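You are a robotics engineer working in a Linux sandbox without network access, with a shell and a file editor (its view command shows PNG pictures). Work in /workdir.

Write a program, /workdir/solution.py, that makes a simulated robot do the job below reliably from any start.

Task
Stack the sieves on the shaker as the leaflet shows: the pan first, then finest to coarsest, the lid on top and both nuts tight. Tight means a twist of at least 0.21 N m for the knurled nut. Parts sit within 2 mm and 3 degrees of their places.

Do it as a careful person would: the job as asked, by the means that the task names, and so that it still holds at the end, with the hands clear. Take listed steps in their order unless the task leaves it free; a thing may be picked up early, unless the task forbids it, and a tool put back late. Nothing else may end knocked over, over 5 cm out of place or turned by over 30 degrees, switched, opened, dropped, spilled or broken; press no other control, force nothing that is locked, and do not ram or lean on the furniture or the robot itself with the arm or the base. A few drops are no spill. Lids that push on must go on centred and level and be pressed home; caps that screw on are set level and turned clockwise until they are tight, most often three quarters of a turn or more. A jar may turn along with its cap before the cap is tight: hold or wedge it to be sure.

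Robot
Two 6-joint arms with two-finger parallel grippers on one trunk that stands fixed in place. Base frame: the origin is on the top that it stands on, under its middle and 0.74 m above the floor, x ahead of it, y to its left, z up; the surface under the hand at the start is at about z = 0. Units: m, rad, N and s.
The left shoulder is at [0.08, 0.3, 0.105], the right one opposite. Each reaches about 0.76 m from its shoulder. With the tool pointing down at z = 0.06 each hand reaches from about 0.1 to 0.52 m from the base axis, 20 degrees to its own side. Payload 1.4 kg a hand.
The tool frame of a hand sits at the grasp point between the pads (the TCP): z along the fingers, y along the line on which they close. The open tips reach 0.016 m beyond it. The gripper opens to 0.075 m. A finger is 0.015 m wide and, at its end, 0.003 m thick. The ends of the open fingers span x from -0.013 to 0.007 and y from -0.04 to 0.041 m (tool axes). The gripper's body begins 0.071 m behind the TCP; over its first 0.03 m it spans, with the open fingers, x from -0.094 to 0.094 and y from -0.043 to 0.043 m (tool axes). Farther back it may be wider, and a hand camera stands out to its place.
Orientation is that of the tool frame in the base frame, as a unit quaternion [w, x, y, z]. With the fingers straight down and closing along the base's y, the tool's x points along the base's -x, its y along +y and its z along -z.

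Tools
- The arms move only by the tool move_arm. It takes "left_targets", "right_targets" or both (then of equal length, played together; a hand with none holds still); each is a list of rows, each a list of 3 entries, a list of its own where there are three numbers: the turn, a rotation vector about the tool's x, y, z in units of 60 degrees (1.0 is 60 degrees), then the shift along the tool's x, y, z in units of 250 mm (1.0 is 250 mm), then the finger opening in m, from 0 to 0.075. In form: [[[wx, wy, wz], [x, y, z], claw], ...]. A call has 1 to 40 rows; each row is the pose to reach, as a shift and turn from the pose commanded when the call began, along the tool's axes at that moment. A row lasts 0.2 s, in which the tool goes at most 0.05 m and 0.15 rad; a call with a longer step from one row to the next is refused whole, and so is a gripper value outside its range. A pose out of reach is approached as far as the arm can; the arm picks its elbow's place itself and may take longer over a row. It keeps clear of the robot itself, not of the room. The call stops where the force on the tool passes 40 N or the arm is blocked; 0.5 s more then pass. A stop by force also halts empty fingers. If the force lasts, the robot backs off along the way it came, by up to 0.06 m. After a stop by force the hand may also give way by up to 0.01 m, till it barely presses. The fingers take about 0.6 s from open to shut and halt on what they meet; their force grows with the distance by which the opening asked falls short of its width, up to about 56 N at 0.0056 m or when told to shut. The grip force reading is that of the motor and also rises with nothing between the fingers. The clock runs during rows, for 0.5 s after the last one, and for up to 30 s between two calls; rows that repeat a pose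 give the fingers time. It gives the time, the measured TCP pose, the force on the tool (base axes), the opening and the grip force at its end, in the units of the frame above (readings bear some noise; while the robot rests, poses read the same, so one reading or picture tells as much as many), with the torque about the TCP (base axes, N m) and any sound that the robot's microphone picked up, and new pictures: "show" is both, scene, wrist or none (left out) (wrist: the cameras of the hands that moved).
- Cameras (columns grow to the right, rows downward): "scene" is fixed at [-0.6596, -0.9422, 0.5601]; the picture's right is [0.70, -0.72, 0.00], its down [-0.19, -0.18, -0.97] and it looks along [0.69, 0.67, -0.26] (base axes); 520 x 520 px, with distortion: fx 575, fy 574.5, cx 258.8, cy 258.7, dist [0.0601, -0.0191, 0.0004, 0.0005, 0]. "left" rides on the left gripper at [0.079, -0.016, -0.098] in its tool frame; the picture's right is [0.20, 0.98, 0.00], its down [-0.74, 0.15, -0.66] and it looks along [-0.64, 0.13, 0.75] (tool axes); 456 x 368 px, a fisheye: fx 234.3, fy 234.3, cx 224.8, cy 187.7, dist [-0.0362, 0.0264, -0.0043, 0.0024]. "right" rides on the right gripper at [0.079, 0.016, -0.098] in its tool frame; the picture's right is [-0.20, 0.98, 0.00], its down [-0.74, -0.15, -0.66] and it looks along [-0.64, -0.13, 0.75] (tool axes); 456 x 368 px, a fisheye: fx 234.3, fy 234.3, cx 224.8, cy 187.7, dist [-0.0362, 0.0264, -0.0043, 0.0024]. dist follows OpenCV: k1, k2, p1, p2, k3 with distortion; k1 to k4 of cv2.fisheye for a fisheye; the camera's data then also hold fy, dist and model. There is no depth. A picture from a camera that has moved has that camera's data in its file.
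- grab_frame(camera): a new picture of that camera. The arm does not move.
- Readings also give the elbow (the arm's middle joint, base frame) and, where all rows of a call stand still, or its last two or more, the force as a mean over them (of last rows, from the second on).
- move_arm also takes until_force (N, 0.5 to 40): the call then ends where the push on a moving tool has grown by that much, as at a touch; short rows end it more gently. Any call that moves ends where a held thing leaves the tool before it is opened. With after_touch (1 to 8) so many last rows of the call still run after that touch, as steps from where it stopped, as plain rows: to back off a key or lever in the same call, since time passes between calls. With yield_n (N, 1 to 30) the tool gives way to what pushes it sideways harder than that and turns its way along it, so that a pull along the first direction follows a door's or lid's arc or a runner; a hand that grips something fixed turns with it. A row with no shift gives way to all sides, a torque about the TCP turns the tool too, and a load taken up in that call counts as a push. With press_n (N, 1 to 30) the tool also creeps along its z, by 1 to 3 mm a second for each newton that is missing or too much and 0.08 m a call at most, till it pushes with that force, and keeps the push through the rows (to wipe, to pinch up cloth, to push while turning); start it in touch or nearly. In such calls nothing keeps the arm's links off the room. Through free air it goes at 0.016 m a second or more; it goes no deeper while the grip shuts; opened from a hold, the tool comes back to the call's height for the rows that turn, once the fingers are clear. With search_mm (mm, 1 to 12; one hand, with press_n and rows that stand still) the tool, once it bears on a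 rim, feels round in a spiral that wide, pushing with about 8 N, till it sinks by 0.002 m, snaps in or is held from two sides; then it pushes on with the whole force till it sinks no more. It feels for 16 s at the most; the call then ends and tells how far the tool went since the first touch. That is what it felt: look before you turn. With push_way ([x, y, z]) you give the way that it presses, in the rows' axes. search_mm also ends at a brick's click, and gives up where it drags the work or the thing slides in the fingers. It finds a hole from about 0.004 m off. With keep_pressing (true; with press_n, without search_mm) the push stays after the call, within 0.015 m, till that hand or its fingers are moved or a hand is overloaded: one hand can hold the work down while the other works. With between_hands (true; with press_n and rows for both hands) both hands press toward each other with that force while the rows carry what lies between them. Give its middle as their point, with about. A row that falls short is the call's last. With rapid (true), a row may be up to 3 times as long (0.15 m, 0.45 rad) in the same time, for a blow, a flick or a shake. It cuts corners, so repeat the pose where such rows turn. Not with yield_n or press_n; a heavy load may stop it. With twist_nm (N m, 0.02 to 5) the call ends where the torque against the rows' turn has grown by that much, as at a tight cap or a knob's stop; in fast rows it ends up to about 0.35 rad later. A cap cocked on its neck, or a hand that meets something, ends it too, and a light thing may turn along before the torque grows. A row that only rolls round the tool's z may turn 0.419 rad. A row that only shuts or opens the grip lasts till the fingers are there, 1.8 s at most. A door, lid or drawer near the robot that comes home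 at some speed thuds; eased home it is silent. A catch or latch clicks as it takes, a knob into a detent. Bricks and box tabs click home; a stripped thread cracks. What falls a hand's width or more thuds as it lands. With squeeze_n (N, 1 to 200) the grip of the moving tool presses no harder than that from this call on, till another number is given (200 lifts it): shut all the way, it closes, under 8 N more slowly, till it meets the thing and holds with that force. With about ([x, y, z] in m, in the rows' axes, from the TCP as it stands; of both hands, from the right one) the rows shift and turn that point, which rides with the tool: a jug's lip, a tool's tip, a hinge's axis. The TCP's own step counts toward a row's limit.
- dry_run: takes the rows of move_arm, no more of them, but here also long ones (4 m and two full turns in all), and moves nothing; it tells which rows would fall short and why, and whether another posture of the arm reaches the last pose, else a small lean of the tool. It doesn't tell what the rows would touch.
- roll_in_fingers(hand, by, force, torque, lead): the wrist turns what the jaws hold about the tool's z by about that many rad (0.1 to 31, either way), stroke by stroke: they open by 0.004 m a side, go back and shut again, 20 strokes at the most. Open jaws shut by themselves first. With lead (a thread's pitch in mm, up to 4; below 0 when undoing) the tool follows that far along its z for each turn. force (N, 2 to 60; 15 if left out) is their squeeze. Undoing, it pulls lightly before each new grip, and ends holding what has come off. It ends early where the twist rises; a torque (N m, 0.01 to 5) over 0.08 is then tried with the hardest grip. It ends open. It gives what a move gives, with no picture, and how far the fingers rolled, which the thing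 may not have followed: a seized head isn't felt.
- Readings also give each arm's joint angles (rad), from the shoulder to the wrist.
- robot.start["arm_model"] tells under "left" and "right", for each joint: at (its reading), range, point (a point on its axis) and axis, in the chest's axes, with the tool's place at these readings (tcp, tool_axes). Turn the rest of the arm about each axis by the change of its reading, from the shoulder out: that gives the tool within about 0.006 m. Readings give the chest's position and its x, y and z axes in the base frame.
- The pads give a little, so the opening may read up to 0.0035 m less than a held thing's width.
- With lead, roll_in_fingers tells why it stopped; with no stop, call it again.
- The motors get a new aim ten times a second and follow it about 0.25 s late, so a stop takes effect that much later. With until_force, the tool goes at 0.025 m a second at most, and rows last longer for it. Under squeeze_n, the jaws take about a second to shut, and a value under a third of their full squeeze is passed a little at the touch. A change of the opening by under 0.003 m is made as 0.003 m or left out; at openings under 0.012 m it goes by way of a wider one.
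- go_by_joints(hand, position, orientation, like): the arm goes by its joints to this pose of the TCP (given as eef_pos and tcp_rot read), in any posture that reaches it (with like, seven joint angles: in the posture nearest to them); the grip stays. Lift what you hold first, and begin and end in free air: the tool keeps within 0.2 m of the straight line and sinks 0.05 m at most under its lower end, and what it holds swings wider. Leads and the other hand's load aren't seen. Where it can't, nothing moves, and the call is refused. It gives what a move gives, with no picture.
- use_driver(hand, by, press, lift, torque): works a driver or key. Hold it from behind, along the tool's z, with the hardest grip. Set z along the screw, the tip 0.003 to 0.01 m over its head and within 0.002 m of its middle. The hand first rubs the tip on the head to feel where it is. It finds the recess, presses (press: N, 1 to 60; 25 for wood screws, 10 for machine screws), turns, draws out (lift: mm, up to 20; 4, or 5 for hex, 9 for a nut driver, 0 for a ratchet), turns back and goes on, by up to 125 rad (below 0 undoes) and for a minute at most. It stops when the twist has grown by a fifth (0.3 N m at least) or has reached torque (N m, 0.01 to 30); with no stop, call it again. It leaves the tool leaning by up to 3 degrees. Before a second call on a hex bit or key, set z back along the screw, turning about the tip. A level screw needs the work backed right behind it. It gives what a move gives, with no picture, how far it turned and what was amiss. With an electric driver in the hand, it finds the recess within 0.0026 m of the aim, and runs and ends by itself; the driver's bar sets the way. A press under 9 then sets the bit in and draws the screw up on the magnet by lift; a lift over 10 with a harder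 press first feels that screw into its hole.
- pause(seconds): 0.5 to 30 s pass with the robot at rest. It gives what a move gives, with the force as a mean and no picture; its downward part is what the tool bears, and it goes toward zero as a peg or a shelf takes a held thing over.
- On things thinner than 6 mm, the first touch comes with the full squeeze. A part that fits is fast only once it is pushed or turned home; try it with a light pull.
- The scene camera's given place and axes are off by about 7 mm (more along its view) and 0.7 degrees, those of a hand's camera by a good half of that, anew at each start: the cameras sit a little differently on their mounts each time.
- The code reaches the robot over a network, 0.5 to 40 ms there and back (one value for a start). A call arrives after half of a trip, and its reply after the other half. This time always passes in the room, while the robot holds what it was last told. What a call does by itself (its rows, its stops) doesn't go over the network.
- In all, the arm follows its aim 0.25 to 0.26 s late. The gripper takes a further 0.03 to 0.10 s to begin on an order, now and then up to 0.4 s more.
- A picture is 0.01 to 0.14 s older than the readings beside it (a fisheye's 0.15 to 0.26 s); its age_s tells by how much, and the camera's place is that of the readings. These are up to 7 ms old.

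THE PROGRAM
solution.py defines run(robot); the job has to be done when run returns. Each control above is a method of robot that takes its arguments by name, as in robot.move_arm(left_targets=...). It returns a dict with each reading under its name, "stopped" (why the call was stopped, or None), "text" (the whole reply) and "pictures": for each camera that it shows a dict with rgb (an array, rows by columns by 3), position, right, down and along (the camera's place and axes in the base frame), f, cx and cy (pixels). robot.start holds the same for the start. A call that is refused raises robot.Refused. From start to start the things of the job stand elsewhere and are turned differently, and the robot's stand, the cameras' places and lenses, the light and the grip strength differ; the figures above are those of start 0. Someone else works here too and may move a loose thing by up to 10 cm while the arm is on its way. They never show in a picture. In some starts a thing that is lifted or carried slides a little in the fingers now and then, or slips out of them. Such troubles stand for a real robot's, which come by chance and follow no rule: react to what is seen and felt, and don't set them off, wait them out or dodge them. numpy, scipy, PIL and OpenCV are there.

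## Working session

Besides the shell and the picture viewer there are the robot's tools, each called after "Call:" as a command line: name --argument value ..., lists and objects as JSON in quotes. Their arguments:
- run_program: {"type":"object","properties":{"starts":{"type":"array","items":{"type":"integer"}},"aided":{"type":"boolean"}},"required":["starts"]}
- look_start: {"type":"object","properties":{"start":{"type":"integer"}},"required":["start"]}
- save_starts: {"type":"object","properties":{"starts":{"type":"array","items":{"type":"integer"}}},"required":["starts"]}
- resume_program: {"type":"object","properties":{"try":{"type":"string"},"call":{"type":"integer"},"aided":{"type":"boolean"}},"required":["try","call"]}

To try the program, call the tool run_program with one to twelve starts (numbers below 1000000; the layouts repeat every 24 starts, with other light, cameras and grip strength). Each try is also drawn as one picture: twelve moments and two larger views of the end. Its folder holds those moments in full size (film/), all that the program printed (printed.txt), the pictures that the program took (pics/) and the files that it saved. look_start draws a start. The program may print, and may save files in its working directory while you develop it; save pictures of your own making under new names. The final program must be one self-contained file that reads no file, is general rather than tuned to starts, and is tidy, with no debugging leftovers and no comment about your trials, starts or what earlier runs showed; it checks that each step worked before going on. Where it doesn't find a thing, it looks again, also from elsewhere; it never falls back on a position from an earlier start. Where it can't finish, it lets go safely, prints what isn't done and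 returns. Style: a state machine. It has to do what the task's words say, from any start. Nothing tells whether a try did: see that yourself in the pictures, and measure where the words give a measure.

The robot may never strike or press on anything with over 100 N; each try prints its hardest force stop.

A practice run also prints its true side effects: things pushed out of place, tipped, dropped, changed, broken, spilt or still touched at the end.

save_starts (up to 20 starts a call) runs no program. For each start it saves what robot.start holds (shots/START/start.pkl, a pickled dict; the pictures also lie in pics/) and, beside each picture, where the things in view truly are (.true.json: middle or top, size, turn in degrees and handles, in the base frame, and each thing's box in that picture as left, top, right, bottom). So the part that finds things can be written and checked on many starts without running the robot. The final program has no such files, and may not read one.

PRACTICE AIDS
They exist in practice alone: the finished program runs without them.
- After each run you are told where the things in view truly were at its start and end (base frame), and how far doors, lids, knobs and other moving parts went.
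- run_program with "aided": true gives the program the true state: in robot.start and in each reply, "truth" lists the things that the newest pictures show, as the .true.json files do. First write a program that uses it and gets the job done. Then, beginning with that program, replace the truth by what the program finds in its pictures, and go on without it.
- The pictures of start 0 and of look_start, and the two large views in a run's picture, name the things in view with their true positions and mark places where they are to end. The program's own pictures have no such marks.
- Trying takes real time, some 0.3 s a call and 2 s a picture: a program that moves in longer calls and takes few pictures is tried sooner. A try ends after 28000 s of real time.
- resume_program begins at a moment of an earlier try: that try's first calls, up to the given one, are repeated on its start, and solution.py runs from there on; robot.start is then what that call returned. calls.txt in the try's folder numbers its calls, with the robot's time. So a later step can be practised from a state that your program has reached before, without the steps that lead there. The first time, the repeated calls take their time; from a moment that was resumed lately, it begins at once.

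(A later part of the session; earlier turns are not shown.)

```bash
cd /workdir; cat dev/src/40_space.py dev/src/45_eyes.py
```

```text
# ------------------------------------------------------------------ keeping clear

FINGER_BALLS = np.array(  # x, y from the pad, z, radius
    [(x, 0.001, 0.012, 0.004) for x in (-0.009, 0.003)]
    + [(x, 0.002, 0.001, 0.006) for x in (-0.013, 0.002)]
    + [(x, 0.004, -0.014, 0.008) for x in (-0.022, -0.011, 0.001)]
    + [(x, 0.008, -0.032, 0.011) for x in (-0.040, -0.021, -0.002)]
    + [(x, 0.012, -0.055, 0.014) for x in (-0.070, -0.048, -0.026, -0.005)])
BODY_BALLS = np.array(
    [(x, y, -0.081, 0.017) for x in (-0.078, -0.054, -0.030, -0.006) for y in (-0.028, 0, 0.028)]
    + [(-0.044, 0, z, 0.04) for z in (-0.11, -0.14, -0.17)]
    + [(x, 0, -0.105 - (0.08 - x) * 0.3, 0.012) for x in (0.01, 0.03, 0.05)])
LINK_BALLS = (np.array([(0, 0, z, 0.04) for z in np.linspace(0.05, UPPER_ARM, 5)]),
              np.array([(x, 0, FOREARM[1], 0.037) for x in np.linspace(0, FOREARM[0], 6)]),
              np.array([(0, 0, -0.037, 0.04), (0.045, 0, -0.06, 0.038), (0.076, 0, -WRIST_DROP, 0.035)]))
# Upright cylinders (x, y, radius, bottom, top) round the mast and the arms' bases, as they are and as they are shunned.
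BODY = [(-0.01, 0, 0.06, 0, 1)] + [(0.06, y * sign, 0.045, 0, top) for sign in (1, -1)
                                   for y, top in ((0.3, 0.14), (0.24, 0.005), (0.36, 0.005))]
SHUNNED = [(0.011, 0, 0.04, 0, 0.085)] + [
    (0.06, y * sign, radius, 0, top) for sign in (1, -1)
    for y, radius, top in ((0.3, 0.072, 0.112), (0.216, 0.042, 0.055), (0.384, 0.042, 0.055))]


def post_gap(posts, points):
    """The distance of points from the nearest of some upright cylinders."""
    x, y, z = np.moveaxis(points.astype(np.float32), -1, 0)
    near = np.full_like(x, 9)
    for px, py, radius, bottom, top in np.float32(posts):
        aside, above = np.hypot(x - px, y - py) - radius, np.maximum(z - top, bottom - z)
        inside = np.minimum(np.maximum(aside, above), 0)
        near = np.minimum(near, np.hypot(np.maximum(aside, 0), np.maximum(above, 0)) + inside)
    return near


def hand_balls(side, opening):
    finger = FINGER_BALLS + [0, opening / 2, 0, 0]
    camera = [*camera_mount(side)[:3, 3] + [0.002, 0, -0.003], 0.019]
    return np.vstack([finger, finger * [1, -1, 1, 1], BODY_BALLS, camera])


def arm_balls(side, q):
    """A coarse cover of a whole arm in the base frame."""
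    sets = LINK_BALLS + (np.array([(-0.02, 0, -0.03, 0.06), (-0.02, 0, -0.11, 0.08), (0.08, 0, -0.1, 0.03)]),)
    return np.vstack([np.c_[carry(frame, balls[:, :3]), balls[:, 3]]
                      for frame, balls in zip(link_frames(side, q), sets)])


def part_balls(name):
    if name in NUTS:
        return np.array([[0, 0, 0.009, 0.014]])
    angles = np.arange(24) * np.pi / 12
    levels = (0.008,) if name == 'lid' else (0.008, 0.026)
    balls = [(0.045 * np.cos(a), 0.045 * np.sin(a), z, 0.008) for a in angles for z in levels]
    if name == 'lid':
        balls += [(x, 0, 0.014, 0.013) for x in (-ROD_Y, ROD_Y)]
    return np.array(balls)


class Space:
    """What one arm has to keep clear of, given the poses of the things and the other arm's joints."""

    def __init__(self, world, side, poses, other_joints=None, floor=0.04):
        self.world, self.side = world, side
        self.floor = floor  # things may have been moved, so the arms travel above them all
        self.shaker = poses.get('shaker')
        self.posts = list(BODY)
        for name, pose in poses.items():
            for x, y, radius, bottom, top in solids(name):
                foot = carry(pose, [(x, y, 0)])[0]
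                slant = radius * np.sin(lean_of(pose))
                self.posts.append((foot[0], foot[1], radius, foot[2] + bottom - slant, foot[2] + top + slant))
        joints = world.joints[other(side)] if other_joints is None else other_joints
        self.other = arm_balls(other(side), joints) + [0, 0, 0, 0.02]
        # Nothing is known of the room beyond the parts, so the arm stays inside a fence round them.
        self.fence_rows = np.linspace(-0.8, 0.8, 81)
        self.fence_x = np.max([np.full(81, 0.51)] + [x + 0.085 - (np.abs(self.fence_rows - y) - 0.1).clip(0)
                                                     for x, y in world.sites], 0)
        self.fence_y = 0.5 if self.shaker is None else max(self.shaker[1, 3] + 0.66, 0.45)

    def gap(self, centres, radii):
        """Least clearance of balls (..., n, 3) from the surroundings."""
        x, y, z = np.moveaxis(centres.astype(np.float32), -1, 0)
        ahead = np.interp(y, self.fence_rows, self.fence_x) + 0.35 * z - x
        near = np.min([self.fence_y - y, 0.94 * ahead, z - self.floor, post_gap(self.posts, centres)], 0)
        if self.shaker is not None:
            local = carry(inverse(self.shaker), centres)
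            for half_x, half_y, top in ((PLATE_X, PLATE_Y, PLATE_TOP), (0.069, 0.096, 0.03)):
                out = np.stack([np.abs(local[..., 0]) - half_x, np.abs(local[..., 1]) - half_y, z - top], -1)
                near = np.minimum(near, length(np.maximum(out, 0)) + np.minimum(out.max(-1), 0))
        for bx, by, bz, radius in self.other:
            near = np.minimum(near, np.sqrt((x - bx) ** 2 + (y - by) ** 2 + (z - bz) ** 2) - radius)
        return (near - radii).min(-1)

    def clearance(self, tools, opening, load=None):
        """Least clearance at each tool pose; -1 where the arm cannot take it. load is (name, pose in the tool)."""
        q = self.world.joints_for(self.side, tools)
        able = joint_room(q) > 0.04
        result = np.full(len(tools), -1.0)
        if not able.any():
            return result
        frames = link_frames(self.side, q[able])
        links = [carry(frame, balls[:, :3]) for frame, balls in zip(frames, LINK_BALLS)]
        balls = hand_balls(self.side, opening)
        body = (post_gap(SHUNNED, carry(frames[-1], balls[:, :3])) - balls[:, 3]).min(1)
        table = (carry(tools[able], balls[:, :3])[..., 2] - balls[:, 3] + 0.008)[:, balls[:, 2] < -0.05].min(1)
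        if load is not None:
            held = part_balls(load[0])
            balls = np.vstack([balls, np.c_[carry(load[1], held[:, :3]), held[:, 3]]])
        to_upper_arm = length(carry(frames[-1], balls[:, :3])[:, :, None] - links[0][:, None])
        own = (to_upper_arm - balls[:, 3, None]).min((1, 2)) - 0.046
        radii = np.concatenate([balls[:, 3], LINK_BALLS[1][:, 3], LINK_BALLS[2][:, 3]])
        room = self.gap(np.concatenate([carry(tools[able], balls[:, :3])] + links[1:], 1), radii)
        result[able] = np.min([body, table, own, room], 0)
        return result

    def route(self, start, goal, opening, load=None):
        """Stances on a short way from start to goal with as much clearance as can be had, or None."""
        rng = np.random.default_rng(0)
        ends = np.array([start, goal])
        ends_free = self.clearance(stance_pose(ends), opening, load)

        def advance(origin, aim):
            """The last free stance on the straight way to the aim; near the ends less room will do."""
            stances = np.linspace(origin, aim, int(stride(origin, aim) / 0.008) + 2)
            need = np.minimum((ends_free.clip(0) - 0.002 + 0.2 * stride(stances[:, None], ends)).min(1), margin)
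            if ends_free[0] < 0:
                need[stride(stances, start) < 0.03] = ends_free[0] - 0.002
            blocked = np.flatnonzero(self.clearance(stance_pose(stances[1:]), opening, load) < need[1:])
            return aim if not len(blocked) else stances[blocked[0] - 1] if blocked[0] > 1 else origin

        def grow(tree, aim):
            branch = min(tree, key=lambda stances: stride(stances[-1], aim))
            tree.append(branch + [advance(branch[-1], aim)])
            return tree[-1][-1]

        for margin in (0.025, 0.014, 0.005):
            if advance(start, goal) is goal:
                return ends
            trees = [[start]], [[goal]]
            for round_ in range(300):
                aim = start + rng.uniform(-0.2, 1.2, 5).clip(0, 1) * (goal - start)
                aim += rng.normal(0, (0.08, 0.08, 0.06, 0.35, 0.06 if load else 0.2)) * min(0.4 + round_ / 60, 1.6)
                tip = grow(trees[round_ % 2], aim)
                if grow(trees[1 - round_ % 2], tip) is tip:
                    return shortened(trees[0][-1] + trees[1][-1][::-1], lambda a, b: advance(a, b) is b)
        return None


def stride(first, second):
    """The distance between stances."""
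    return length((first - second) * (1, 1, 1, 0.12, 0.15))


def shortened(stances, is_free):
    """A route with its corners cut, first from the one end and then from the other."""
    for _ in range(2):
        points = [stances[0]] + [point for a, b in zip(stances, stances[1:]) for point in np.linspace(a, b, 5)[1:]]
        stances, here = points[:1], 0
        while here < len(points) - 1:
            here = next(k for k in range(len(points) - 1, here, -1)
                        if k == here + 1 or is_free(points[here], points[k]))
            stances.append(points[here])
        stances.reverse()
    return np.array(stances)


# ------------------------------------------------------------------ finding and following the things

TABLE_COLOUR = np.array([180.0, 155.0, 125.0])
GREY = np.array([0.13, 0.14])  # red minus green and green minus blue of a grey thing, as shares of its brightness
BAND_HUE = {'blue sieve': -2.06, 'green sieve': 2.55, 'yellow sieve': 1.32, 'red sieve': 0.0}
KINDS = {'shaker': ['shaker'], 'lid': ['lid'], 'ring': RINGS + UNNAMED, NUTS[0]: NUTS}
STANDING = (0.03, 0.03, 0.0003, 0.003, 0.003, 0.1)  # how far the pose of a thing on the table may be from a guess at it
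ROLLED = (0.03, 0.03, 0.0005, 0.05, 0.05, 0.2)  # that of a fallen nut
TUMBLED = (0.03, 0.03, 0.02, 0.1, 0.1, 0.1)  # that of another fallen part
CIRCLE = turn(Z, np.arange(48) * np.pi / 24)[:, :3, 0]


def footprint(name):
    return {'lid': LID_R, 'shaker': 0.068}.get(name, NUT_R if name in NUTS else RING_R)


def stack_top(name):
    """The height at which a part would rest on the stack."""
    if name in RINGS:
        return PAN_SEAT + RING_PITCH * RINGS.index(name)
    return LID_SEAT if name == 'lid' else LID_SEAT + LID_TOP


def middle_of(pose):
    """A point on a part's axis that is near the middle of a nut's knurl."""
    return carry(pose, [0.0115 * UP])[..., 0, :]


def is_overturned(name, pose):
    return name in NUTS and lean_of(pose) > 0.4


def attitudes(name, most_lean):
    """The poses in which a fallen part may lie with its lowest point at height 0."""
    leans, step = ((0, 0.73, np.pi / 2, np.pi), 0.4) if name in NUTS else (np.arange(5) * 0.22, 0.22)
    poses = [turn(Z, way) @ turn(Y, lean) for lean in leans if lean <= most_lean
             for way in np.linspace(0, 2 * np.pi, int(2 * np.pi * np.sin(lean) / step) + 1, endpoint=False)]
    return [rise(-lowest(name, pose)) @ pose for pose in poses]


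def sure_score(name):
    """The score of a fit above which a fallen part surely lies as it was fitted."""
    return 0.85 if name in NUTS else 0.62 if name == 'pan' else 0.7


@dataclass
class Guess:
    score: float
    pose: np.ndarray
    rest: np.ndarray  # the same attitude and height over the origin
    blur: float  # at which it was scored


def best_apart(guesses, apart, most):
    """The best of the guesses that differ in their place or in the way that their axis points."""
    best = []
    for guess in sorted(guesses, key=lambda entry: -entry.score):
        if all(length(guess.pose[:2, 3] - kept.pose[:2, 3]) > apart
               or length(guess.pose[:3, Z] - kept.pose[:3, Z]) > 0.35 for kept in best):
            best.append(guess)
        if len(best) == most:
            break
    return best


def best_yaw(view, into, name, guess):
    """The guessed pose, turned so that the ears of the lid or the corners of the shaker fit."""
    if name not in ('lid', 'shaker'):
        return guess.pose
    tries = []
    for yaw in np.arange(-1.57, 1.57, 0.07) if name == 'lid' else np.arange(-0.3, 0.31, 0.03):
        poses = shift(grid((-0.003, 0, 0.003), (-0.003, 0, 0.003), (0,))) @ guess.pose @ turn(Z, yaw)
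        scores = view.match(thing_edges(name, inverse(into @ poses[4])[:3, 3]), into @ poses, guess.blur)
        tries.append((scores.max(), poses[scores.argmax()]))
    return max(tries, key=lambda entry: entry[0])[1]


def is_brass(colours):
    return (colours[..., 1] > 0.16) & (colours[..., 1] < 0.5) & (colours[..., 2] > 0.32) & (colours[..., 0] > 50)


def white_balance(picture):
    """Gains that give the table its usual colour. It is the warmer part of what the picture's upper half shows."""
    pixels = cv2.blur(picture['rgb'], (5, 5))[:len(picture['rgb']) // 2].reshape(-1, 3).astype(float)
    pixels = pixels[(pixels.min(1) > 40) & (pixels.max(1) < 250)]
    hues = np.log(pixels[:, [0, 2]] / pixels[:, [1]])
    warmth = hues[:, 0] - hues[:, 1]
    table = (warmth >= np.percentile(warmth, 70)) & (warmth <= np.percentile(warmth, 90))
    for _ in range(3):
        table = length(hues - np.median(hues[table], 0)) < 0.05
    return TABLE_COLOUR / np.median(pixels[table], 0)


def levelling_blur(picture):
    """The blur that makes a camera's pictures as soft as those of any other, judged by its strongest edges."""
    grey = picture['rgb'].astype(np.float32).mean(2)
    rows, columns = np.indices(grey.shape)
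    inside = np.hypot(rows - picture['cy'], columns - picture['cx']) < 0.95 * picture['f']
    fine, coarse = (np.hypot(*np.gradient(cv2.GaussianBlur(grey, (0, 0), blur))) for blur in (0.6, 2.5))
    strong = inside & (coarse > np.percentile(coarse[inside], 98.5))
    ratio = np.median(cv2.dilate(fine, np.ones((3, 3)))[strong] / coarse[strong]) ** 2
    return np.sqrt(np.clip(0.52 - (6.58 - 0.69 * ratio) / (ratio - 1), 0.35 ** 2, 0.72 ** 2))


def ring_name(view, name, pose):
    """Which ring this is, by the colour of its wall; None if that does not show clearly."""
    eye = inverse(pose)[:3, 3]
    angle, height = grid(np.arctan2(eye[1], eye[0]) + np.linspace(-0.8, 0.8, 33), np.linspace(0.014, 0.028, 5)).T
    wall = view.colours_on(name, pose, np.c_[RING_R * np.cos(angle), RING_R * np.sin(angle), height])
    around = view.colours_on(name, pose, 0.085 * CIRCLE)
    pixels_high = view.focal[0] * 0.024 * (length(eye[:2]) - RING_R) / length(eye - 0.02 * UP) ** 2
    if len(wall) < 60 or len(around) < 10 or pixels_high < 2.5:
        return None
    tint = wall[:, 1:] - GREY
    tint = np.median(tint[np.argsort(-length(tint))[:len(tint) // 3]], 0)
    for candidate, hue in BAND_HUE.items():
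        if length(tint) > 0.25 and abs(wrap(np.arctan2(tint[1], tint[0]) - hue)) < 0.3:
            return candidate
    if length(tint) < 0.15 and pixels_high > 5:
        shade, warmth = np.percentile(wall[:, 0], 25) / np.percentile(around[:, 0], 70), np.median(wall[:, 2])
        if shade > 0.6 and warmth > 0.17:
            return 'pan'
        if shade < 0.56 and warmth < 0.155:
            return 'black sieve'
    return None


def is_convincing(view, name, fit):
    if fit is None or fit.score < (0.57 if name in NUTS else 0.7 if name == 'pan' else 0.62) or fit.surprise > 20:
        return False
    if view.share(name, fit.pose) < (0.3 if name == 'shaker' else 0.5):
        return False
    if name not in NUTS:
        return True
    brass = is_brass(view.colours(carry(fit.pose, 0.009 * CIRCLE + 0.013 * UP)))
    plain_around = np.abs(view.colours(fit.middle + 0.028 * CIRCLE)[:, 2] - 0.2) < 0.08
    return brass.mean() > (0.2 if fit.score > 0.72 else 0.7) and plain_around.mean() > 0.5


class Eyes:
    """Looks with the hand cameras and keeps the world up to date."""

    def __init__(self, robot, world):
        self.robot, self.world = robot, world
        pictures = robot.start['pictures']
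        self.levels = {side: (white_balance(pictures[side]), levelling_blur(pictures[side])) for side in SIDES}
        self.mounted = set()  # the cameras whose place on the hand has been measured
        self.lost = set(PARTS + UNNAMED + ['shaker'])  # the things whose place is not known now
        self.fixed = {'shaker'}  # the things that nobody moves
        self.fallen = {}  # the parts that may lie anyhow: where they fell

    def give_up_on(self, name):
        """A part may have fallen or been knocked over. The nuts cannot be told apart."""
        self.lost.add(name)
        self.fallen[name] = self.world.pose(name)[:2, 3]
        self.world.forget(name)
        for twin in set(NUTS) - self.fixed if name in NUTS else ():
            self.fallen.setdefault(twin, self.fallen[name])

    def look(self, side, gap, wanted=(), picture=None):
        """Follow the things in view and search for those that are gone or wanted; returns the fits by name."""
        world = self.world
        view = View(picture or self.robot.grab_frame(camera=side)['pictures'][side], *self.levels[side])
        if side not in self.mounted and gap > 0.07:
            self.find_fingers(view, side, gap)
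        held = [name for name, holder in world.holder.items() if holder[0] == side]
        view.mask_hand(world.mount(side), gap + 0.005 * (gap > 0.01 and bool(held)))
        balls = arm_balls(other(side), world.joints[other(side)])
        view.mask_balls(carry(inverse(world.camera(side)), balls[:, :3]), balls[:, 3])
        lost_before, fits = set(self.lost), {}
        poses = self.place_blockers(view, side)
        telling = {name: view.share(name, pose) ** 2 * footprint(name) / length(pose[:3, 3])
                   for name, pose in poses.items()}
        for name in sorted(poses, key=lambda n: (n not in held, -telling[n])):
            self.follow(view, side, name, fits)
        sought = (self.lost - lost_before) | (self.lost & set(wanted))
        for name in sorted(self.fallen):
            if name in sought or name in fits and fits[name].score < sure_score(name):
                self.search_fallen(view, side, name, fits)
        for kind, names in KINDS.items():
            if sought & self.lost & set(names):
                self.search(view, side, kind, fits)
        self.name_rings(view, side, fits)
        return fits

    def place_blockers(self, view, side):
        into = inverse(self.world.camera(side))
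        view.blockers = {name: into @ self.world.pose(name) for name in sorted(self.world.known - self.lost)}
        return view.blockers

    def is_loose(self, name):
        return name not in self.fixed and name not in self.world.holder

    def seen_from(self, side, name):
        return lambda state: inverse(self.world.camera(side, state)) @ self.world.pose(name, state)

    def take_in(self, name, pose_at, fit):
        """Pass a fit on to the filter; the smaller a thing is, the less its apparent size tells of its distance."""
        distance, depth_share = length(fit.middle), 0.04 if name in NUTS else 0.006 if name == 'fingers' else 0.003
        lever = np.eye(6)
        lever[:3, 3:] = np.cross(np.eye(3), fit.pose[:3, 3] - fit.middle).T
        floor = np.diag([(0.0001 + 0.0005 * distance) ** 2] * 3 + [0.005 ** 2] * 3)
        floor[:3, :3] += depth_share ** 2 * np.outer(fit.middle, fit.middle)
        weight = np.linalg.solve(np.eye(6) + fit.weight @ lever @ floor @ lever.T, fit.weight)
        self.world.observe(pose_at, fit.pose, weight)

    def find_fingers(self, view, side, gap):
        def pose_at(state):
            return inverse(self.world.mount(side, state))

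        fit = view.fit('fingers', *self.world.expect(pose_at), finger_edges(gap))
        if fit and fit.score > 0.75:
            self.take_in('fingers', pose_at, fit)
            self.mounted.add(side)

    def follow(self, view, side, name, fits):
        expected, cov = self.world.expect(self.seen_from(side, name))
        size = view.focal[0] * footprint(name) / length(expected[:3, 3])
        share = view.share(name, expected)
        if share < (0.3 if self.is_loose(name) else 0.15) or size < (6 if name in NUTS else 20):
            return
        fit = view.fit(name, expected, cov)
        if fit and fit.score > (0.4 if name in self.world.holder else 0.5) and fit.surprise < 30 and fit.extent > 30:
            self.take_in(name, self.seen_from(side, name), fit)
            fits[name] = fit
        elif share > 0.55 and self.is_loose(name):
            self.lost.add(name)
        self.place_blockers(view, side)

    def is_free(self, places, kind):
        """Which places lie on the table, away from the robot and from the things whose place is known."""
        x, y = places.T
        free = (x > -0.02) & (x < 0.66) & (np.abs(y) < 0.8)
        taken = [(np.zeros(2), 0.05)] + [(arm_base(side)[:2], 0.045) for side in SIDES]
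        taken += [(pose[:2, 3], footprint(name)) for name, pose in self.world.standing(self.lost).items()]
        for centre, radius in taken:
            free &= length(places - centre) > radius + footprint(kind) - 0.012
        return free

    def scan(self, view, side, kind, rest, is_possible):
        """Score a thing in the pose rest, shifted to each possible place in view; returns the good guesses."""
        camera, cov = self.world.expect(lambda state: self.world.camera(side, state))
        into, eye = inverse(camera), camera[:3, 3]
        height = PLATE_TOP if kind == 'shaker' else 0.028 if kind in ['ring'] + RINGS else 0.012
        middle = carry(rest, [height * UP])[0]
        doubt = min(int(np.sqrt(cov[3, 3] + cov[4, 4]) / 0.022), 2) * (kind not in NUTS)
        guesses = []
        for step, blur, closest, farthest in ((4, 2.5, 0, 6 * footprint(kind)), (2, 1.3, 6 * footprint(kind), 0.6)):
            rays = view.all_rays[::step, ::step].reshape(-1, 3) @ camera[:3, :3].T
            reach = (middle[2] - eye[2]) / np.minimum(rays[:, 2], -1e-6)
            sight = (rays * reach[:, None])[(reach > closest) & (reach <= farthest)]
            sight = sight[is_possible(eye[:2] + sight[:, :2])]
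            if kind in NUTS:
                sight = sight[is_brass(view.colours(sight @ camera[:3, :3]))]
            tiles = np.unique((sight[:, :2] / 0.07).round(), axis=0, return_inverse=True)[1].ravel()
            for tile in np.unique(tiles):
                edges = thing_edges(kind, carry(inverse(rest), [middle - sight[tiles == tile].mean(0)])[0])
                edges = edges[length(edges[:, 0, :2]) < 0.056] if kind == 'lid' else edges
                points = np.vstack([sight[tiles == tile] * (1 + 0.045 * k) for k in range(-doubt, doubt + 1)])
                poses = shift(eye + points - middle) @ rest
                scores = view.match(edges[::len(edges) // 50 + 1], into @ poses, blur)
                guesses += [Guess(scores[k], poses[k], rest, blur) for k in np.argsort(-scores)[:12] if scores[k] > 0.3]
        return guesses

    def examine(self, view, side, name, guess, spread):
        """Fit a thing at a guess; returns the pose at which it would rest there, and the fit if that is convincing."""
        world, into = self.world, inverse(self.world.camera(side))
        start = best_yaw(view, into, name, guess)
        pose = rise(guess.rest[2, 3] - start[2, 3]) @ start
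        expected, cov = world.expect(lambda state: inverse(world.camera(side, state)) @ pose)
        axes = np.kron(np.eye(2), into[:3, :3])
        cov += axes @ np.diag(np.square(spread)) @ axes.T
        leeway = np.repeat((0.12 * footprint(name), max(0.015, spread[3])), 3)
        fit = view.fit(name, into @ start, np.diag(leeway ** 2))
        fit = fit and view.refine(name, fit.pose, expected, cov)
        return pose, fit if is_convincing(view, name, fit) else None

    def take_up(self, view, side, name, pose, spread, fit):
        self.world.put(name, pose, spread)
        self.take_in(name, self.seen_from(side, name), fit)
        self.world.sites.append(self.world.pose(name)[:2, 3])
        self.lost.discard(name)
        self.place_blockers(view, side)
        return fit

    def search(self, view, side, kind, fits):
        """Take up the things of a kind that stand where nothing was known to be."""
        guesses = self.scan(view, side, kind, np.eye(4), lambda places: self.is_free(places, kind))
        for guess in best_apart(guesses, 0.8 * footprint(kind), {'ring': 9, 'shaker': 3, 'lid': 3}.get(kind, 6)):
            missing = [name for name in (UNNAMED if kind == 'ring' else KINDS[kind]) if name in self.lost]
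            if not missing or not self.is_free(guess.pose[None, :2, 3], kind)[0]:
                continue
            pose, fit = self.examine(view, side, missing[0], guess, STANDING)
            if not fit and kind == 'ring' and 'pan' not in fits:
                pose, fit = self.examine(view, side, 'pan', guess, STANDING)
            if fit and self.is_free((self.world.camera(side) @ fit.pose)[None, :2, 3], kind)[0]:
                fits[missing[0]] = self.take_up(view, side, missing[0], pose, STANDING, fit)

    def landings(self, name):
        """Where a fallen part may lie: the height of what bears it, the area's centre and radius, and its most lean."""
        shaker, fall = self.world.pose('shaker')[:2, 3], self.fallen[name]
        if name in NUTS:
            return [(0, fall, 1, np.pi), (PLATE_TOP, shaker, 0.11, np.pi), (stack_top(name), shaker, 0.08, np.pi)]
        return [(0, fall, 0.17, 0), (0, fall, 0.15, 1), (RING_H - RING_SKIRT / 2, fall, 0.12, 0.5),
                (stack_top(name), shaker, 0.06, 0.5)]

    def merit_of_landing(self, view, side, name, fit):
        """The merit of a fit of a fallen part. With so many ways in which it may lie, only a good view of it counts."""
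        pose, eye = self.world.camera(side) @ fit.pose, inverse(fit.pose)[:3, 3]
        others = np.array(list(self.world.standing(self.lost | {name}).values()))
        if length(middle_of(others) - middle_of(pose)).min() < 0.022:
            return 0
        if name in NUTS:
            return fit.merit - 1.5 * length(eye) ** 2 * is_overturned(name, pose)
        if view.share(name, fit.pose) < 0.7 or eye[2] < 0.3 * length(eye):
            return 0
        return fit.merit if name == 'lid' or ring_name(view, name, fit.pose) in (name, None) else 0

    def search_fallen(self, view, side, name, fits):
        """Take up a part that has fallen, whether it lies on the table, on another part or on the shaker."""
        spread = ROLLED if name in NUTS else TUMBLED
        best, found = fits[name].score + 0.03 if name in fits else 0.55, None
        for floor, centre, radius, most_lean in self.landings(name):
            guesses = []
            for rest in attitudes(name, most_lean):
                guesses += self.scan(view, side, name, rise(floor) @ rest, lambda at: length(at - centre) < radius)
            for guess in best_apart(guesses, 0.5 * footprint(name), 12):
                pose, fit = self.examine(view, side, name, guess, spread)
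                merit = self.merit_of_landing(view, side, name, fit) if fit else 0
                if merit > best:
                    best, found = merit, (pose, spread, fit)
            if best > sure_score(name) + 0.05:
                break
        if found:
            fits[name] = self.take_up(view, side, name, *found)

    def name_rings(self, view, side, fits):
        """Name the rings on the table by their colours; the newest sight of a ring counts."""
        for old in [name for name in fits if name in KINDS['ring'] and self.is_loose(name)]:
            new = ring_name(view, old, view.blockers[old])
            if new and new not in fits and self.is_loose(new):
                self.rename(old, new)
                fits[new] = fits.pop(old)
                self.place_blockers(view, side)
        for name in self.lost & set(UNNAMED):
            self.world.forget(name)

    def name_last_ring(self):
        """If one ring is missing and one is left without a name, they are the same."""
        unnamed, missing = set(UNNAMED) - self.lost, set(RINGS) & self.lost
        if len(unnamed) == len(missing) == 1:
            self.rename(*unnamed, *missing)

    def rename(self, old, new):
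        self.world.rename(old, new)
        self.lost = self.lost - {new} | {old}
```

```bash
cd /workdir; ls runs | tail -14; cat dev/logger.py; cat dev/t34.py; cat dev/replay.py; grep -n "yellow" runs/036_start54/notes.txt | head -20
```

```text
035_start94
035_start95
036_start1008
036_start1029
036_start1049
036_start1087
036_start27
036_start54
036_start76
036_start79
036_start81
036_start87
036_start94
036_start95


# ---- development only
import pickle,copy,time,base64,zlib
np.set_printoptions(precision=4,suppress=True,linewidth=200)
TNAME={'sieve pan':'pan','clamp lid':'lid'};TRUTH=[None];TAG=[''];NOW=[0];JOB=[None];COUNT=[0];CALLS=[0];RESUME=[None]
def dump(f,e):
    with open(f,'ab') as h: pickle.dump(e,h)
def note(*a):
    with open('notes.txt','a') as f: print(f'{NOW[0]:6.1f}',*a,file=f)
class Counting:
    def __init__(s,r): s.r=r;s.start=r.start;s.Refused=r.Refused
    def __getattr__(s,n):
        f=getattr(s.r,n)
        def g(**k):
            CALLS[0]+=1
            try: return f(**k)
            except s.Refused as e: note('REFUSED',n,str(e)[:200]);raise
        return g
_look=Eyes.look
def look(self,side,gap,wanted=(),picture=None):
    truth=self.robot.start.get('truth')
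    if picture is None:
        r=self.robot.grab_frame(camera=side);picture=r['pictures'][side];truth=r.get('truth');NOW[0]=r.get('t') or NOW[0]
    W=copy.deepcopy(self.world.__dict__)
    e=dict(side=side,gap=gap,wanted=list(wanted),truth=truth,t=NOW[0],world=W,eyes={k:copy.deepcopy(v) for k,v in self.__dict__.items() if k not in('robot','world')},tag=TAG[0],
           pic={k:(cv2.imencode('.png',v)[1].tobytes() if k=='rgb' else v) for k,v in picture.items()})
    before=set(self.lost);fits=_look(self,side,gap,wanted,picture);job=JOB[0]
    e['fits']={n:dict(f.__dict__) for n,f in fits.items()};e['after']={n:self.world.pose(n) for n in self.world.known};e['lost']=set(self.lost);e['tool']=self.world.tool(side)
    dump('log.pkl',e);TRUTH[0]=truth;s=''
    if job and job.plan and job.plan.name in self.world.known:
        n=job.plan.name;P=self.world.pose(n);t=true_thing(n,P[:3,3])
        if TAG[0] in('line_up','lower','centre','let_go','inspect'): a,b,c=job.misfit(P);o=P[:2,3]-job.target()[:2,3];s+=f' | off {1000*o[0]:.1f},{1000*o[1]:.1f} aside {1000*a:.1f} up {1000*b:.1f} lean {np.degrees(c):.1f}'
        if n in NUTS and n in job.seated: s+=f' left {[float(round(1000*job.thread_left(m),1)) for m in NUTS if m in job.seated]} lid lean {np.degrees(lean_of(self.world.pose("lid"))):.1f} z {self.world.pose("lid")[2,3]:.4f}'
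        if t: s+=f" | true {np.array(t['centre'])} yaw {t['yaw']} tilt {t.get('tilt')}"
    note(f'look{COUNT[0]}',side[0],' '.join(f'{n[:3]}:{f.score:.2f}/{f.surprise:.0f}' for n,f in fits.items()),('LOST '+str(self.lost-before-set(UNNAMED))) if self.lost-before-set(UNNAMED) else '',s);COUNT[0]+=1
    return fits
Eyes.look=look
def true_thing(name,near):
    c=[t for t in TRUTH[0] or [] if TNAME.get(t['name'],t['name'])==('knurled nut' if name in NUTS else name)]
    return min(c,key=lambda t:length(np.array(t['centre'])-near)) if c else None
_take=Arm.take_in
def take_in(self,reply):
    _take(self,reply);NOW[0]=reply.get('t') or NOW[0];TRUTH[0]=reply.get('truth') or TRUTH[0]
    dump('replies.pkl',dict({k:v for k,v in reply.items() if k!='pictures'},side=self.side,tag=TAG[0],command=self.command,tool=self.tool,call=CALLS[0]))
    if reply.get('stopped'): note('STOPPED',reply['stopped'],stance_of(self.tool))
    for line in reply['text'].split('\n'):
        if 'sound' in line or 'heard' in line or 'microphone' in line: note('SOUND',line)
Arm.take_in=take_in
_swing=Arm.swing
def swing(arm,tools,opening,**k):
    h0=stance_of(arm.tool)[3];e0=step_between(tools[0],arm.tool)[:3]*1000;st=_swing(arm,tools,opening,**k);job=JOB[0];r=arm.reply;n=job.plan.name
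    if opening<.03:
        h=stance_of(arm.tool)[3];t=true_thing(n,job.world.pose(n)[:3,3]);lid=true_thing('lid',np.zeros(3))
        note(' stroke',job.strokes[n],f'gap {arm.gap} gf',r[arm.side+'_grasp_force'],f'turned {np.degrees(h0-h):.0f} left {1000*job.thread_left(n):.1f}',e0.round(1),(step_between(tools[-1],arm.tool)[:3]*1000).round(1),r[arm.side+'_ft_torque'],'STOP' if st else '',t and (t['centre'][2],t['yaw']),lid and (lid['centre'],lid['tilt']))
    return st
Arm.swing=swing
def snapshot(job,state):
    bare=lambda o,*skip:{k:v for k,v in o.__dict__.items() if k not in('robot','world')+skip}
    return dict(call=CALLS[0],t=NOW[0],state=state,job=bare(job,'eyes','arms','arm','plan','wake','failed'),failed=[q.__dict__ for q in job.failed],plan=job.plan and job.plan.__dict__,side=job.arm.side,world=job.world.__dict__,eyes=bare(job.eyes),
                arms={s:dict(bare(a),reply={k:v for k,v in a.reply.items() if k not in('pictures','truth','arm_model')}) for s,a in job.arms.items()})
def traced(name):
    f=getattr(Job,name)
    def g(self):
        JOB[0]=self;TAG[0]=name;p=self.plan
        dump('snaps.pkl',snapshot(self,name))
        note('>',name,f'#{CALLS[0]}',*((p.name,p.side,f'tilt {stance_of(p.grasp)[4]:.2f} h {p.heading:.2f}->{p.place_heading:.2f} ease {p.ease:.2f}',p.rod,p.spot) if name in('approach','reach_nut') else ()))
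        try: return f(self)
        except Exception as e: note('EXC',repr(e));raise
    g.__name__=name;setattr(Job,name,g)
def run(robot):
    for n in 'wake draw_back survey find choose approach take lift put_aside carry bring_over set_down line_up lower centre let_go inspect next_nut reach_nut run_down tighten leave_nut review recover retreat finish'.split():
        if hasattr(Job,n): traced(n)
    robot=Counting(robot)
    if RESUME[0] is None: return Job(robot).run()
    S=pickle.loads(zlib.decompress(base64.b64decode(RESUME[0])));CALLS[0]=S['call'];NOW[0]=S['t'];TRUTH[0]=robot.start.get('truth')
    def no_init(self,robot,world): self.robot,self.world=robot,world
    Eyes.__init__=no_init
    start=robot.start
    robot.start=dict(S['arms'][S['side']]['reply'],**start)
    job=Job(robot);job.__dict__.update(S['job']);job.world.__dict__.update(S['world']);job.eyes.__dict__.update(S['eyes'])
    for s,a in job.arms.items(): a.__dict__.update(S['arms'][s])
    job.failed=[Plan(**q) for q in S.get('failed',[])];job.arm=job.arms[S['side']];job.plan=S['plan'] and Plan(**S['plan']);job.wake=getattr(job,S['state'])
    note('resumed',start.get('t'),S['t'],[(read_joints(robot.start,s)-job.world.joints[s]) for s in SIDES])
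    job.run()
exec(open('/workdir/dev/lib.py').read())
SH={0:(.368,.010),1:(.36,.105),2:(.320,.112),3:(.37,.207),4:(.374,.209),5:(.37,.01),6:(.369,-.184),7:(.374,.105),8:(.365,.062),9:(.37,.01),10:(.37,-.04),11:(.373,.11),12:(.374,.212),13:(.378,.109),14:(.36,.01),15:(.372,.31),16:(.369,-.091),17:(.37,.209),18:(.36,.01),19:(.37,.06),20:(.361,.103),21:(.38,-.09),22:(.355,.11),23:(.37,.01)}
def layout(st):
    T={};nuts=[]
    for f in glob.glob(f'/workdir/shots/{st}/pics/*.true.json'):
        tr=json.load(open(f));tr=tr if isinstance(tr,list) else tr.get('things',tr)
        for n,P in truth_poses(tr).items():
            if n in NUTS:
                if all(length(P[:2,3]-Q[:2,3])>.01 for Q in nuts): nuts.append(P)
            else: T[n]=P
    T.update(zip(NUTS,nuts));return T
def mkworld(st):
    w=World({s:np.zeros(6) for s in SIDES})
    for s in SIDES: w.joints[s]=backward(s,stance_pose(sight(s,.2,.8 if SH[st][1]>-.1 or s=='right' else .2)))
    for n,P in layout(st).items(): w.put(n,P,[0]*6);w.sites.append(P[:2,3])
    w.put('shaker',shift([*SH[st],0]),[0]*6);return w
if __name__=='__main__':
  for st in map(int,sys.argv[1:]):
    w=mkworld(st);rods=[1,-1];out=f'{st}:';t=time.time()
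    for n in PARTS:
        if n not in w.known: continue
        for k in range(3):
            p=Planner(w,n,w.joints).best(rods if n in NUTS else (0,))
            if p is None: out+=f' {n[:3]}:NONE';break
            out+=f' {n[:3]}:{p.side[0].upper()}{stance_of(p.grasp)[4]:.1f}/{p.ease:.1f}'+('' if p.spot is None else f'>{p.spot.round(2)}')
            if p.spot is None: break
            w.put(n,shift([*p.spot,0])@turn(Z,yaw_of(w.pose(n))+p.place_heading-p.heading),[0]*6)
        rod=p.rod if p else (rods[0] if n in NUTS else 0)
        w.put(n,w.pose('shaker')@seat_in_shaker(n,rod),[0]*6)
        if rod: rods.remove(rod)
    print(out,f'{time.time()-t:.0f}s',flush=True)
exec(open('/workdir/dev/lib.py').read())
import copy
def entries(path):
    out=[]
    with open(path,'rb') as f:
        while True:
            try: out.append(pickle.load(f))
            except EOFError: return out
def picture(e):
    p=dict(e['pic']);p['rgb']=cv2.imdecode(np.frombuffer(p['rgb'],np.uint8),1);return p
def restore(e):
    w=World.__new__(World);w.__dict__.update(copy.deepcopy(e['world']))
    y=Eyes.__new__(Eyes);y.__dict__.update(copy.deepcopy(e['eyes']));y.world=w;y.robot=None
    if not hasattr(y,'levels'): y.levels={s:(y.gains[s],levelling_blur(picture(e))) for s in SIDES}
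    return w,y
def view_of(e,w,y):
    side=e['side'];v=View(picture(e),*y.levels[side]);v.mask_hand(w.mount(side),e['gap'])
    balls=arm_balls(other(side),w.joints[other(side)]);v.mask_balls(carry(inverse(w.camera(side)),balls[:,:3]),balls[:,3]);y.place_blockers(v,side);return v
def upgrade(w):
    if not hasattr(w,'attitude'):
        w.attitude={n:np.eye(4) for n in PARTS+UNNAMED+['shaker']}
    return w
_restore=restore
def restore(e):
    w,y=_restore(e);upgrade(w)
    if not hasattr(y,'fallen'): y.fallen={}
    return w,y
def job_of(S):
    job=Job.__new__(Job);S=copy.deepcopy(S);job.__dict__.update(S['job']);job.world=World.__new__(World);job.world.__dict__.update(S['world'])
    job.eyes=Eyes.__new__(Eyes);job.eyes.__dict__.update(S['eyes']);job.eyes.world=job.world;job.arms={}
    for s in SIDES: a=job.arms[s]=Arm.__new__(Arm);a.__dict__.update(S['arms'][s]);a.world=job.world
    job.arm=job.arms[S['side']];job.plan=S['plan'] and Plan(**S['plan']);return job
def snap(run,call,state): return job_of([s for s in entries(f'/workdir/runs/{run}/snaps.pkl') if s['call']==call and s['state']==state][0])
def show_plan(p): return p and f'{p.name} {p.side} tilt {stance_of(p.grasp)[4]:.2f} h {p.heading:.2f}->{p.place_heading:.2f} ease {p.ease:.2f} spot {p.spot} {p.place_tilt}'
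90: 287.9 > approach #126 yellow sieve left tilt 0.78 h -1.31->-1.31 ease 0.60 0 None
116: 386.5 > approach #166 yellow sieve right tilt 0.62 h 1.05->1.05 ease 0.77 0 None
118: 397.7 look57 r red:0.78/4 bla:0.80/1 blu:0.87/1 sha:0.74/8 sec:0.86/1 gre:0.66/2 LOST {'yellow sieve'}  | true [ 0.363 -0.191  0.147] yaw 135.0 tilt 19
```

```bash
cd /workdir; sed -n 88,150p runs/036_start54/notes.txt | cut -c1-230; cat dev/mkresume.py; cat dev/t64.py
```

```text
 287.9 look42 r gre:0.81/1 red:0.79/0 bla:0.75/0 pan:0.69/1 yel:0.83/0 sha:0.86/2 sec:0.87/0 blu:0.84/0   | off 0.1,-0.5 aside 0.5 up -0.1 lean 0.3 | true [ 0.368 -0.19   0.116] yaw -119.0 tilt 0
 287.9 > choose #126
 287.9 > approach #126 yellow sieve left tilt 0.78 h -1.31->-1.31 ease 0.60 0 None
 293.2 look43 r lid:0.69/2 fir:0.88/0   | true [0.442 0.189 0.017] yaw 156.0 tilt 0
 297.9 look44 l yel:0.78/0 bla:0.83/1 gre:0.89/0 red:0.71/6 blu:0.91/0 sec:0.83/0 sha:0.78/0   | true [0.442 0.189 0.017] yaw 156.0 tilt 0
 297.9 > take #130
 304.8 look45 l yel:0.66/4 bla:0.67/0 red:0.63/3 blu:0.89/1 sha:0.72/1 gre:0.89/0   | true [0.442 0.189 0.017] yaw 156.0 tilt 0
 310.6 > lift #135
 312.9 look46 l yel:0.70/4 bla:0.80/2 gre:0.86/1 sha:0.79/0 red:0.74/2 blu:0.91/0 sec:0.85/0   | true [0.44  0.191 0.086] yaw 159.0 tilt 2
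 312.9 > carry #137
 319.3 look47 l yel:0.83/2 gre:0.79/3 blu:0.90/0 sha:0.89/4 fir:0.88/0   | true [ 0.299 -0.195  0.168] yaw 158.0 tilt 5
 326.1 > bring_over #141
 328.9 > line_up #142
 328.9 look48 l yel:0.76/0 gre:0.85/1 blu:0.88/0 pan:0.72/1 sha:0.85/1   | off -0.7,0.8 aside 1.1 up 30.6 lean 0.4 | true [ 0.367 -0.189  0.173] yaw 158.0 tilt 0
 340.1 look49 l yel:0.77/0 gre:0.86/1 blu:0.88/0 pan:0.72/0 sha:0.88/2   | off -0.8,1.4 aside 1.7 up 10.7 lean 0.4 | true [ 0.367 -0.189  0.152] yaw 158.0 tilt 0
 349.7 look50 l yel:0.78/0 gre:0.88/10 blu:0.87/8 pan:0.70/2 sha:0.87/4   | off 0.2,1.3 aside 1.3 up 9.1 lean 0.1 | true [ 0.368 -0.188  0.147] yaw 158.0 tilt 0
 359.3 look51 l yel:0.77/0 gre:0.87/3 blu:0.88/6 pan:0.64/3 sha:0.85/7   | off 0.8,-1.0 aside 1.3 up 14.1 lean 1.4 | true [ 0.369 -0.191  0.156] yaw 158.0 tilt 1
 369.0 look52 l yel:0.78/0 gre:0.87/2 blu:0.87/4 pan:0.69/3 sha:0.86/7   | off 0.9,-0.2 aside 0.9 up 12.9 lean 0.5 | true [ 0.369 -0.19   0.155] yaw 158.0 tilt 0
 369.0 > lower #156
 376.5 look53 l yel:0.79/0 blu:0.83/2 pan:0.74/1 sha:0.87/2 gre:0.87/3   | off -0.4,1.6 aside 1.7 up 0.6 lean 0.3 | true [ 0.368 -0.189  0.142] yaw 158.0 tilt 0
 376.5 > centre #160
 382.1 look54 l yel:0.80/0 gre:0.88/3 blu:0.88/8 pan:0.75/3 sha:0.87/3   | off 0.3,-0.6 aside 0.6 up 0.0 lean 0.4 | true [ 0.369 -0.191  0.142] yaw 158.0 tilt 0
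 382.1 > let_go #163
 386.5 EXC Setback('a pose is out of reach')
 386.5 > recover #165
 386.5 > retreat #165
 386.5 look55 l yel:0.74/1 gre:0.86/4 blu:0.87/3 pan:0.75/3 sha:0.87/2   | true [ 0.369 -0.191  0.142] yaw 158.0 tilt 0
 386.5 > choose #166
 386.5 > approach #166 yellow sieve right tilt 0.62 h 1.05->1.05 ease 0.77 0 None
 392.6 look56 l red:0.85/1 bla:0.92/1   | true [ 0.363 -0.191  0.147] yaw 135.0 tilt 19
 397.7 look57 r red:0.78/4 bla:0.80/1 blu:0.87/1 sha:0.74/8 sec:0.86/1 gre:0.66/2 LOST {'yellow sieve'}  | true [ 0.363 -0.191  0.147] yaw 135.0 tilt 19
 397.7 > choose #170
 397.7 > find #170
 401.9 look58 r red:0.82/0 lid:0.75/0 sha:0.91/3 gre:0.72/0 sec:0.85/0 fir:0.86/0 blu:0.83/3 bla:0.89/0   | true [ 0.363 -0.191  0.147] yaw 135.0 tilt 19
 407.1 look59 r lid:0.68/0 fir:0.89/0   | true [ 0.363 -0.191  0.147] yaw 135.0 tilt 19
 411.2 look60 l red:0.86/2 bla:0.89/2 sec:0.91/0 sha:0.77/0   | true [ 0.363 -0.191  0.147] yaw 135.0 tilt 19
 415.9 look61 l bla:0.91/2 red:0.83/1 gre:0.73/0 blu:0.85/0 sha:0.87/2   | true [ 0.363 -0.191  0.147] yaw 135.0 tilt 19
 421.1 look62 l red:0.86/2 bla:0.92/0   | true [ 0.363 -0.191  0.147] yaw 135.0 tilt 19
 428.4 look63 r gre:0.64/5 red:0.82/2 blu:0.89/1 sha:0.92/3 sec:0.86/0 bla:0.90/0   | true [ 0.363 -0.191  0.147] yaw 135.0 tilt 19
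 433.5 look64 r lid:0.69/2 fir:0.89/0 sha:0.85/3 blu:0.85/0 gre:0.69/1   | true [ 0.363 -0.191  0.147] yaw 135.0 tilt 19
 436.9 look65 r lid:0.69/0 fir:0.88/0   | true [ 0.363 -0.191  0.147] yaw 135.0 tilt 19
 439.0 look66 r lid:0.70/2 fir:0.88/0   | true [ 0.363 -0.191  0.147] yaw 135.0 tilt 19
 443.5 look67 l red:0.85/0 bla:0.92/0 sec:0.90/0   | true [ 0.363 -0.191  0.147] yaw 135.0 tilt 19
 447.7 look68 l red:0.84/0 gre:0.69/0 sec:0.90/0 blu:0.90/0 sha:0.89/3 bla:0.85/0   | true [ 0.363 -0.191  0.147] yaw 135.0 tilt 19
 451.5 look69 l bla:0.89/2 gre:0.66/2 blu:0.86/0 sha:0.89/4   | true [ 0.363 -0.191  0.147] yaw 135.0 tilt 19
 455.8 look70 l bla:0.84/2   | true [ 0.363 -0.191  0.147] yaw 135.0 tilt 19
 460.0 look71 l    | true [ 0.363 -0.191  0.147] yaw 135.0 tilt 19
 463.5 look72 l red:0.86/1 bla:0.91/1   | true [ 0.363 -0.191  0.147] yaw 135.0 tilt 19
 466.7 look73 l red:0.85/3 bla:0.90/2   | true [ 0.363 -0.191  0.147] yaw 135.0 tilt 19
 474.1 look74 r gre:0.64/4 blu:0.89/2 sha:0.92/4 bla:0.88/1   | true [ 0.363 -0.191  0.147] yaw 135.0 tilt 19
 477.6 look75 r lid:0.72/1 red:0.81/0 sec:0.87/0 bla:0.89/0 fir:0.88/0 sha:0.88/4   | true [ 0.363 -0.191  0.147] yaw 135.0 tilt 19
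 481.5 look76 r bla:0.89/3 red:0.78/0 gre:0.65/3 blu:0.84/2 sha:0.86/8   | true [ 0.363 -0.191  0.147] yaw 135.0 tilt 19
 487.6 look77 r lid:0.78/1 bla:0.67/1 sha:0.72/3 fir:0.91/0   | true [ 0.363 -0.191  0.147] yaw 135.0 tilt 19
 491.8 look78 r lid:0.72/0 fir:0.90/0   | true [ 0.363 -0.191  0.147] yaw 135.0 tilt 19
 495.6 look79 r lid:0.79/0   | true [ 0.363 -0.191  0.147] yaw 135.0 tilt 19
 498.9 look80 r gre:0.61/3 blu:0.86/2 sha:0.84/1 bla:0.90/0   | true [ 0.363 -0.191  0.147] yaw 135.0 tilt 19
 498.9 > finish #216
 502.2 look81 r lid:0.69/2 fir:0.87/0   | true [ 0.363 -0.191  0.147] yaw 135.0 tilt 19
# mkresume.py run call [state [state to go on with]] -> dev/resume.py
import pickle,sys,base64,zlib
S=[]
with open(f'/workdir/runs/{sys.argv[1]}/snaps.pkl','rb') as f:
    while True:
        try: S.append(pickle.load(f))
        except EOFError: break
c=[s for s in S if s['call']==int(sys.argv[2]) and (len(sys.argv)<4 or s['state']==sys.argv[3])][0]
print(c['call'],c['t'],c['state'])
if len(sys.argv)>4: c['state']=sys.argv[4]
open('/workdir/dev/resume.py','w').write('RESUME[0]=%r\n'%base64.b64encode(zlib.compress(pickle.dumps(c))))
exec(open('/workdir/dev/lib.py').read())
def load(f):
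    f=open(f,'rb');R=[]
    while True:
        try:R.append(pickle.load(f))
        except EOFError:return R
R=load(f'runs/{sys.argv[1]}/replies.pkl')
for r in R:
    if int(sys.argv[2])<=r['call']<=int(sys.argv[3]):
        s=r['side'];print(r['call'],r['tag'],s,np.array(r[s+'_joint angles']),'cmd',r['command'],'st',stance_of(r['tool']),r[s+'_finger_gap'],r.get('stopped'))
```

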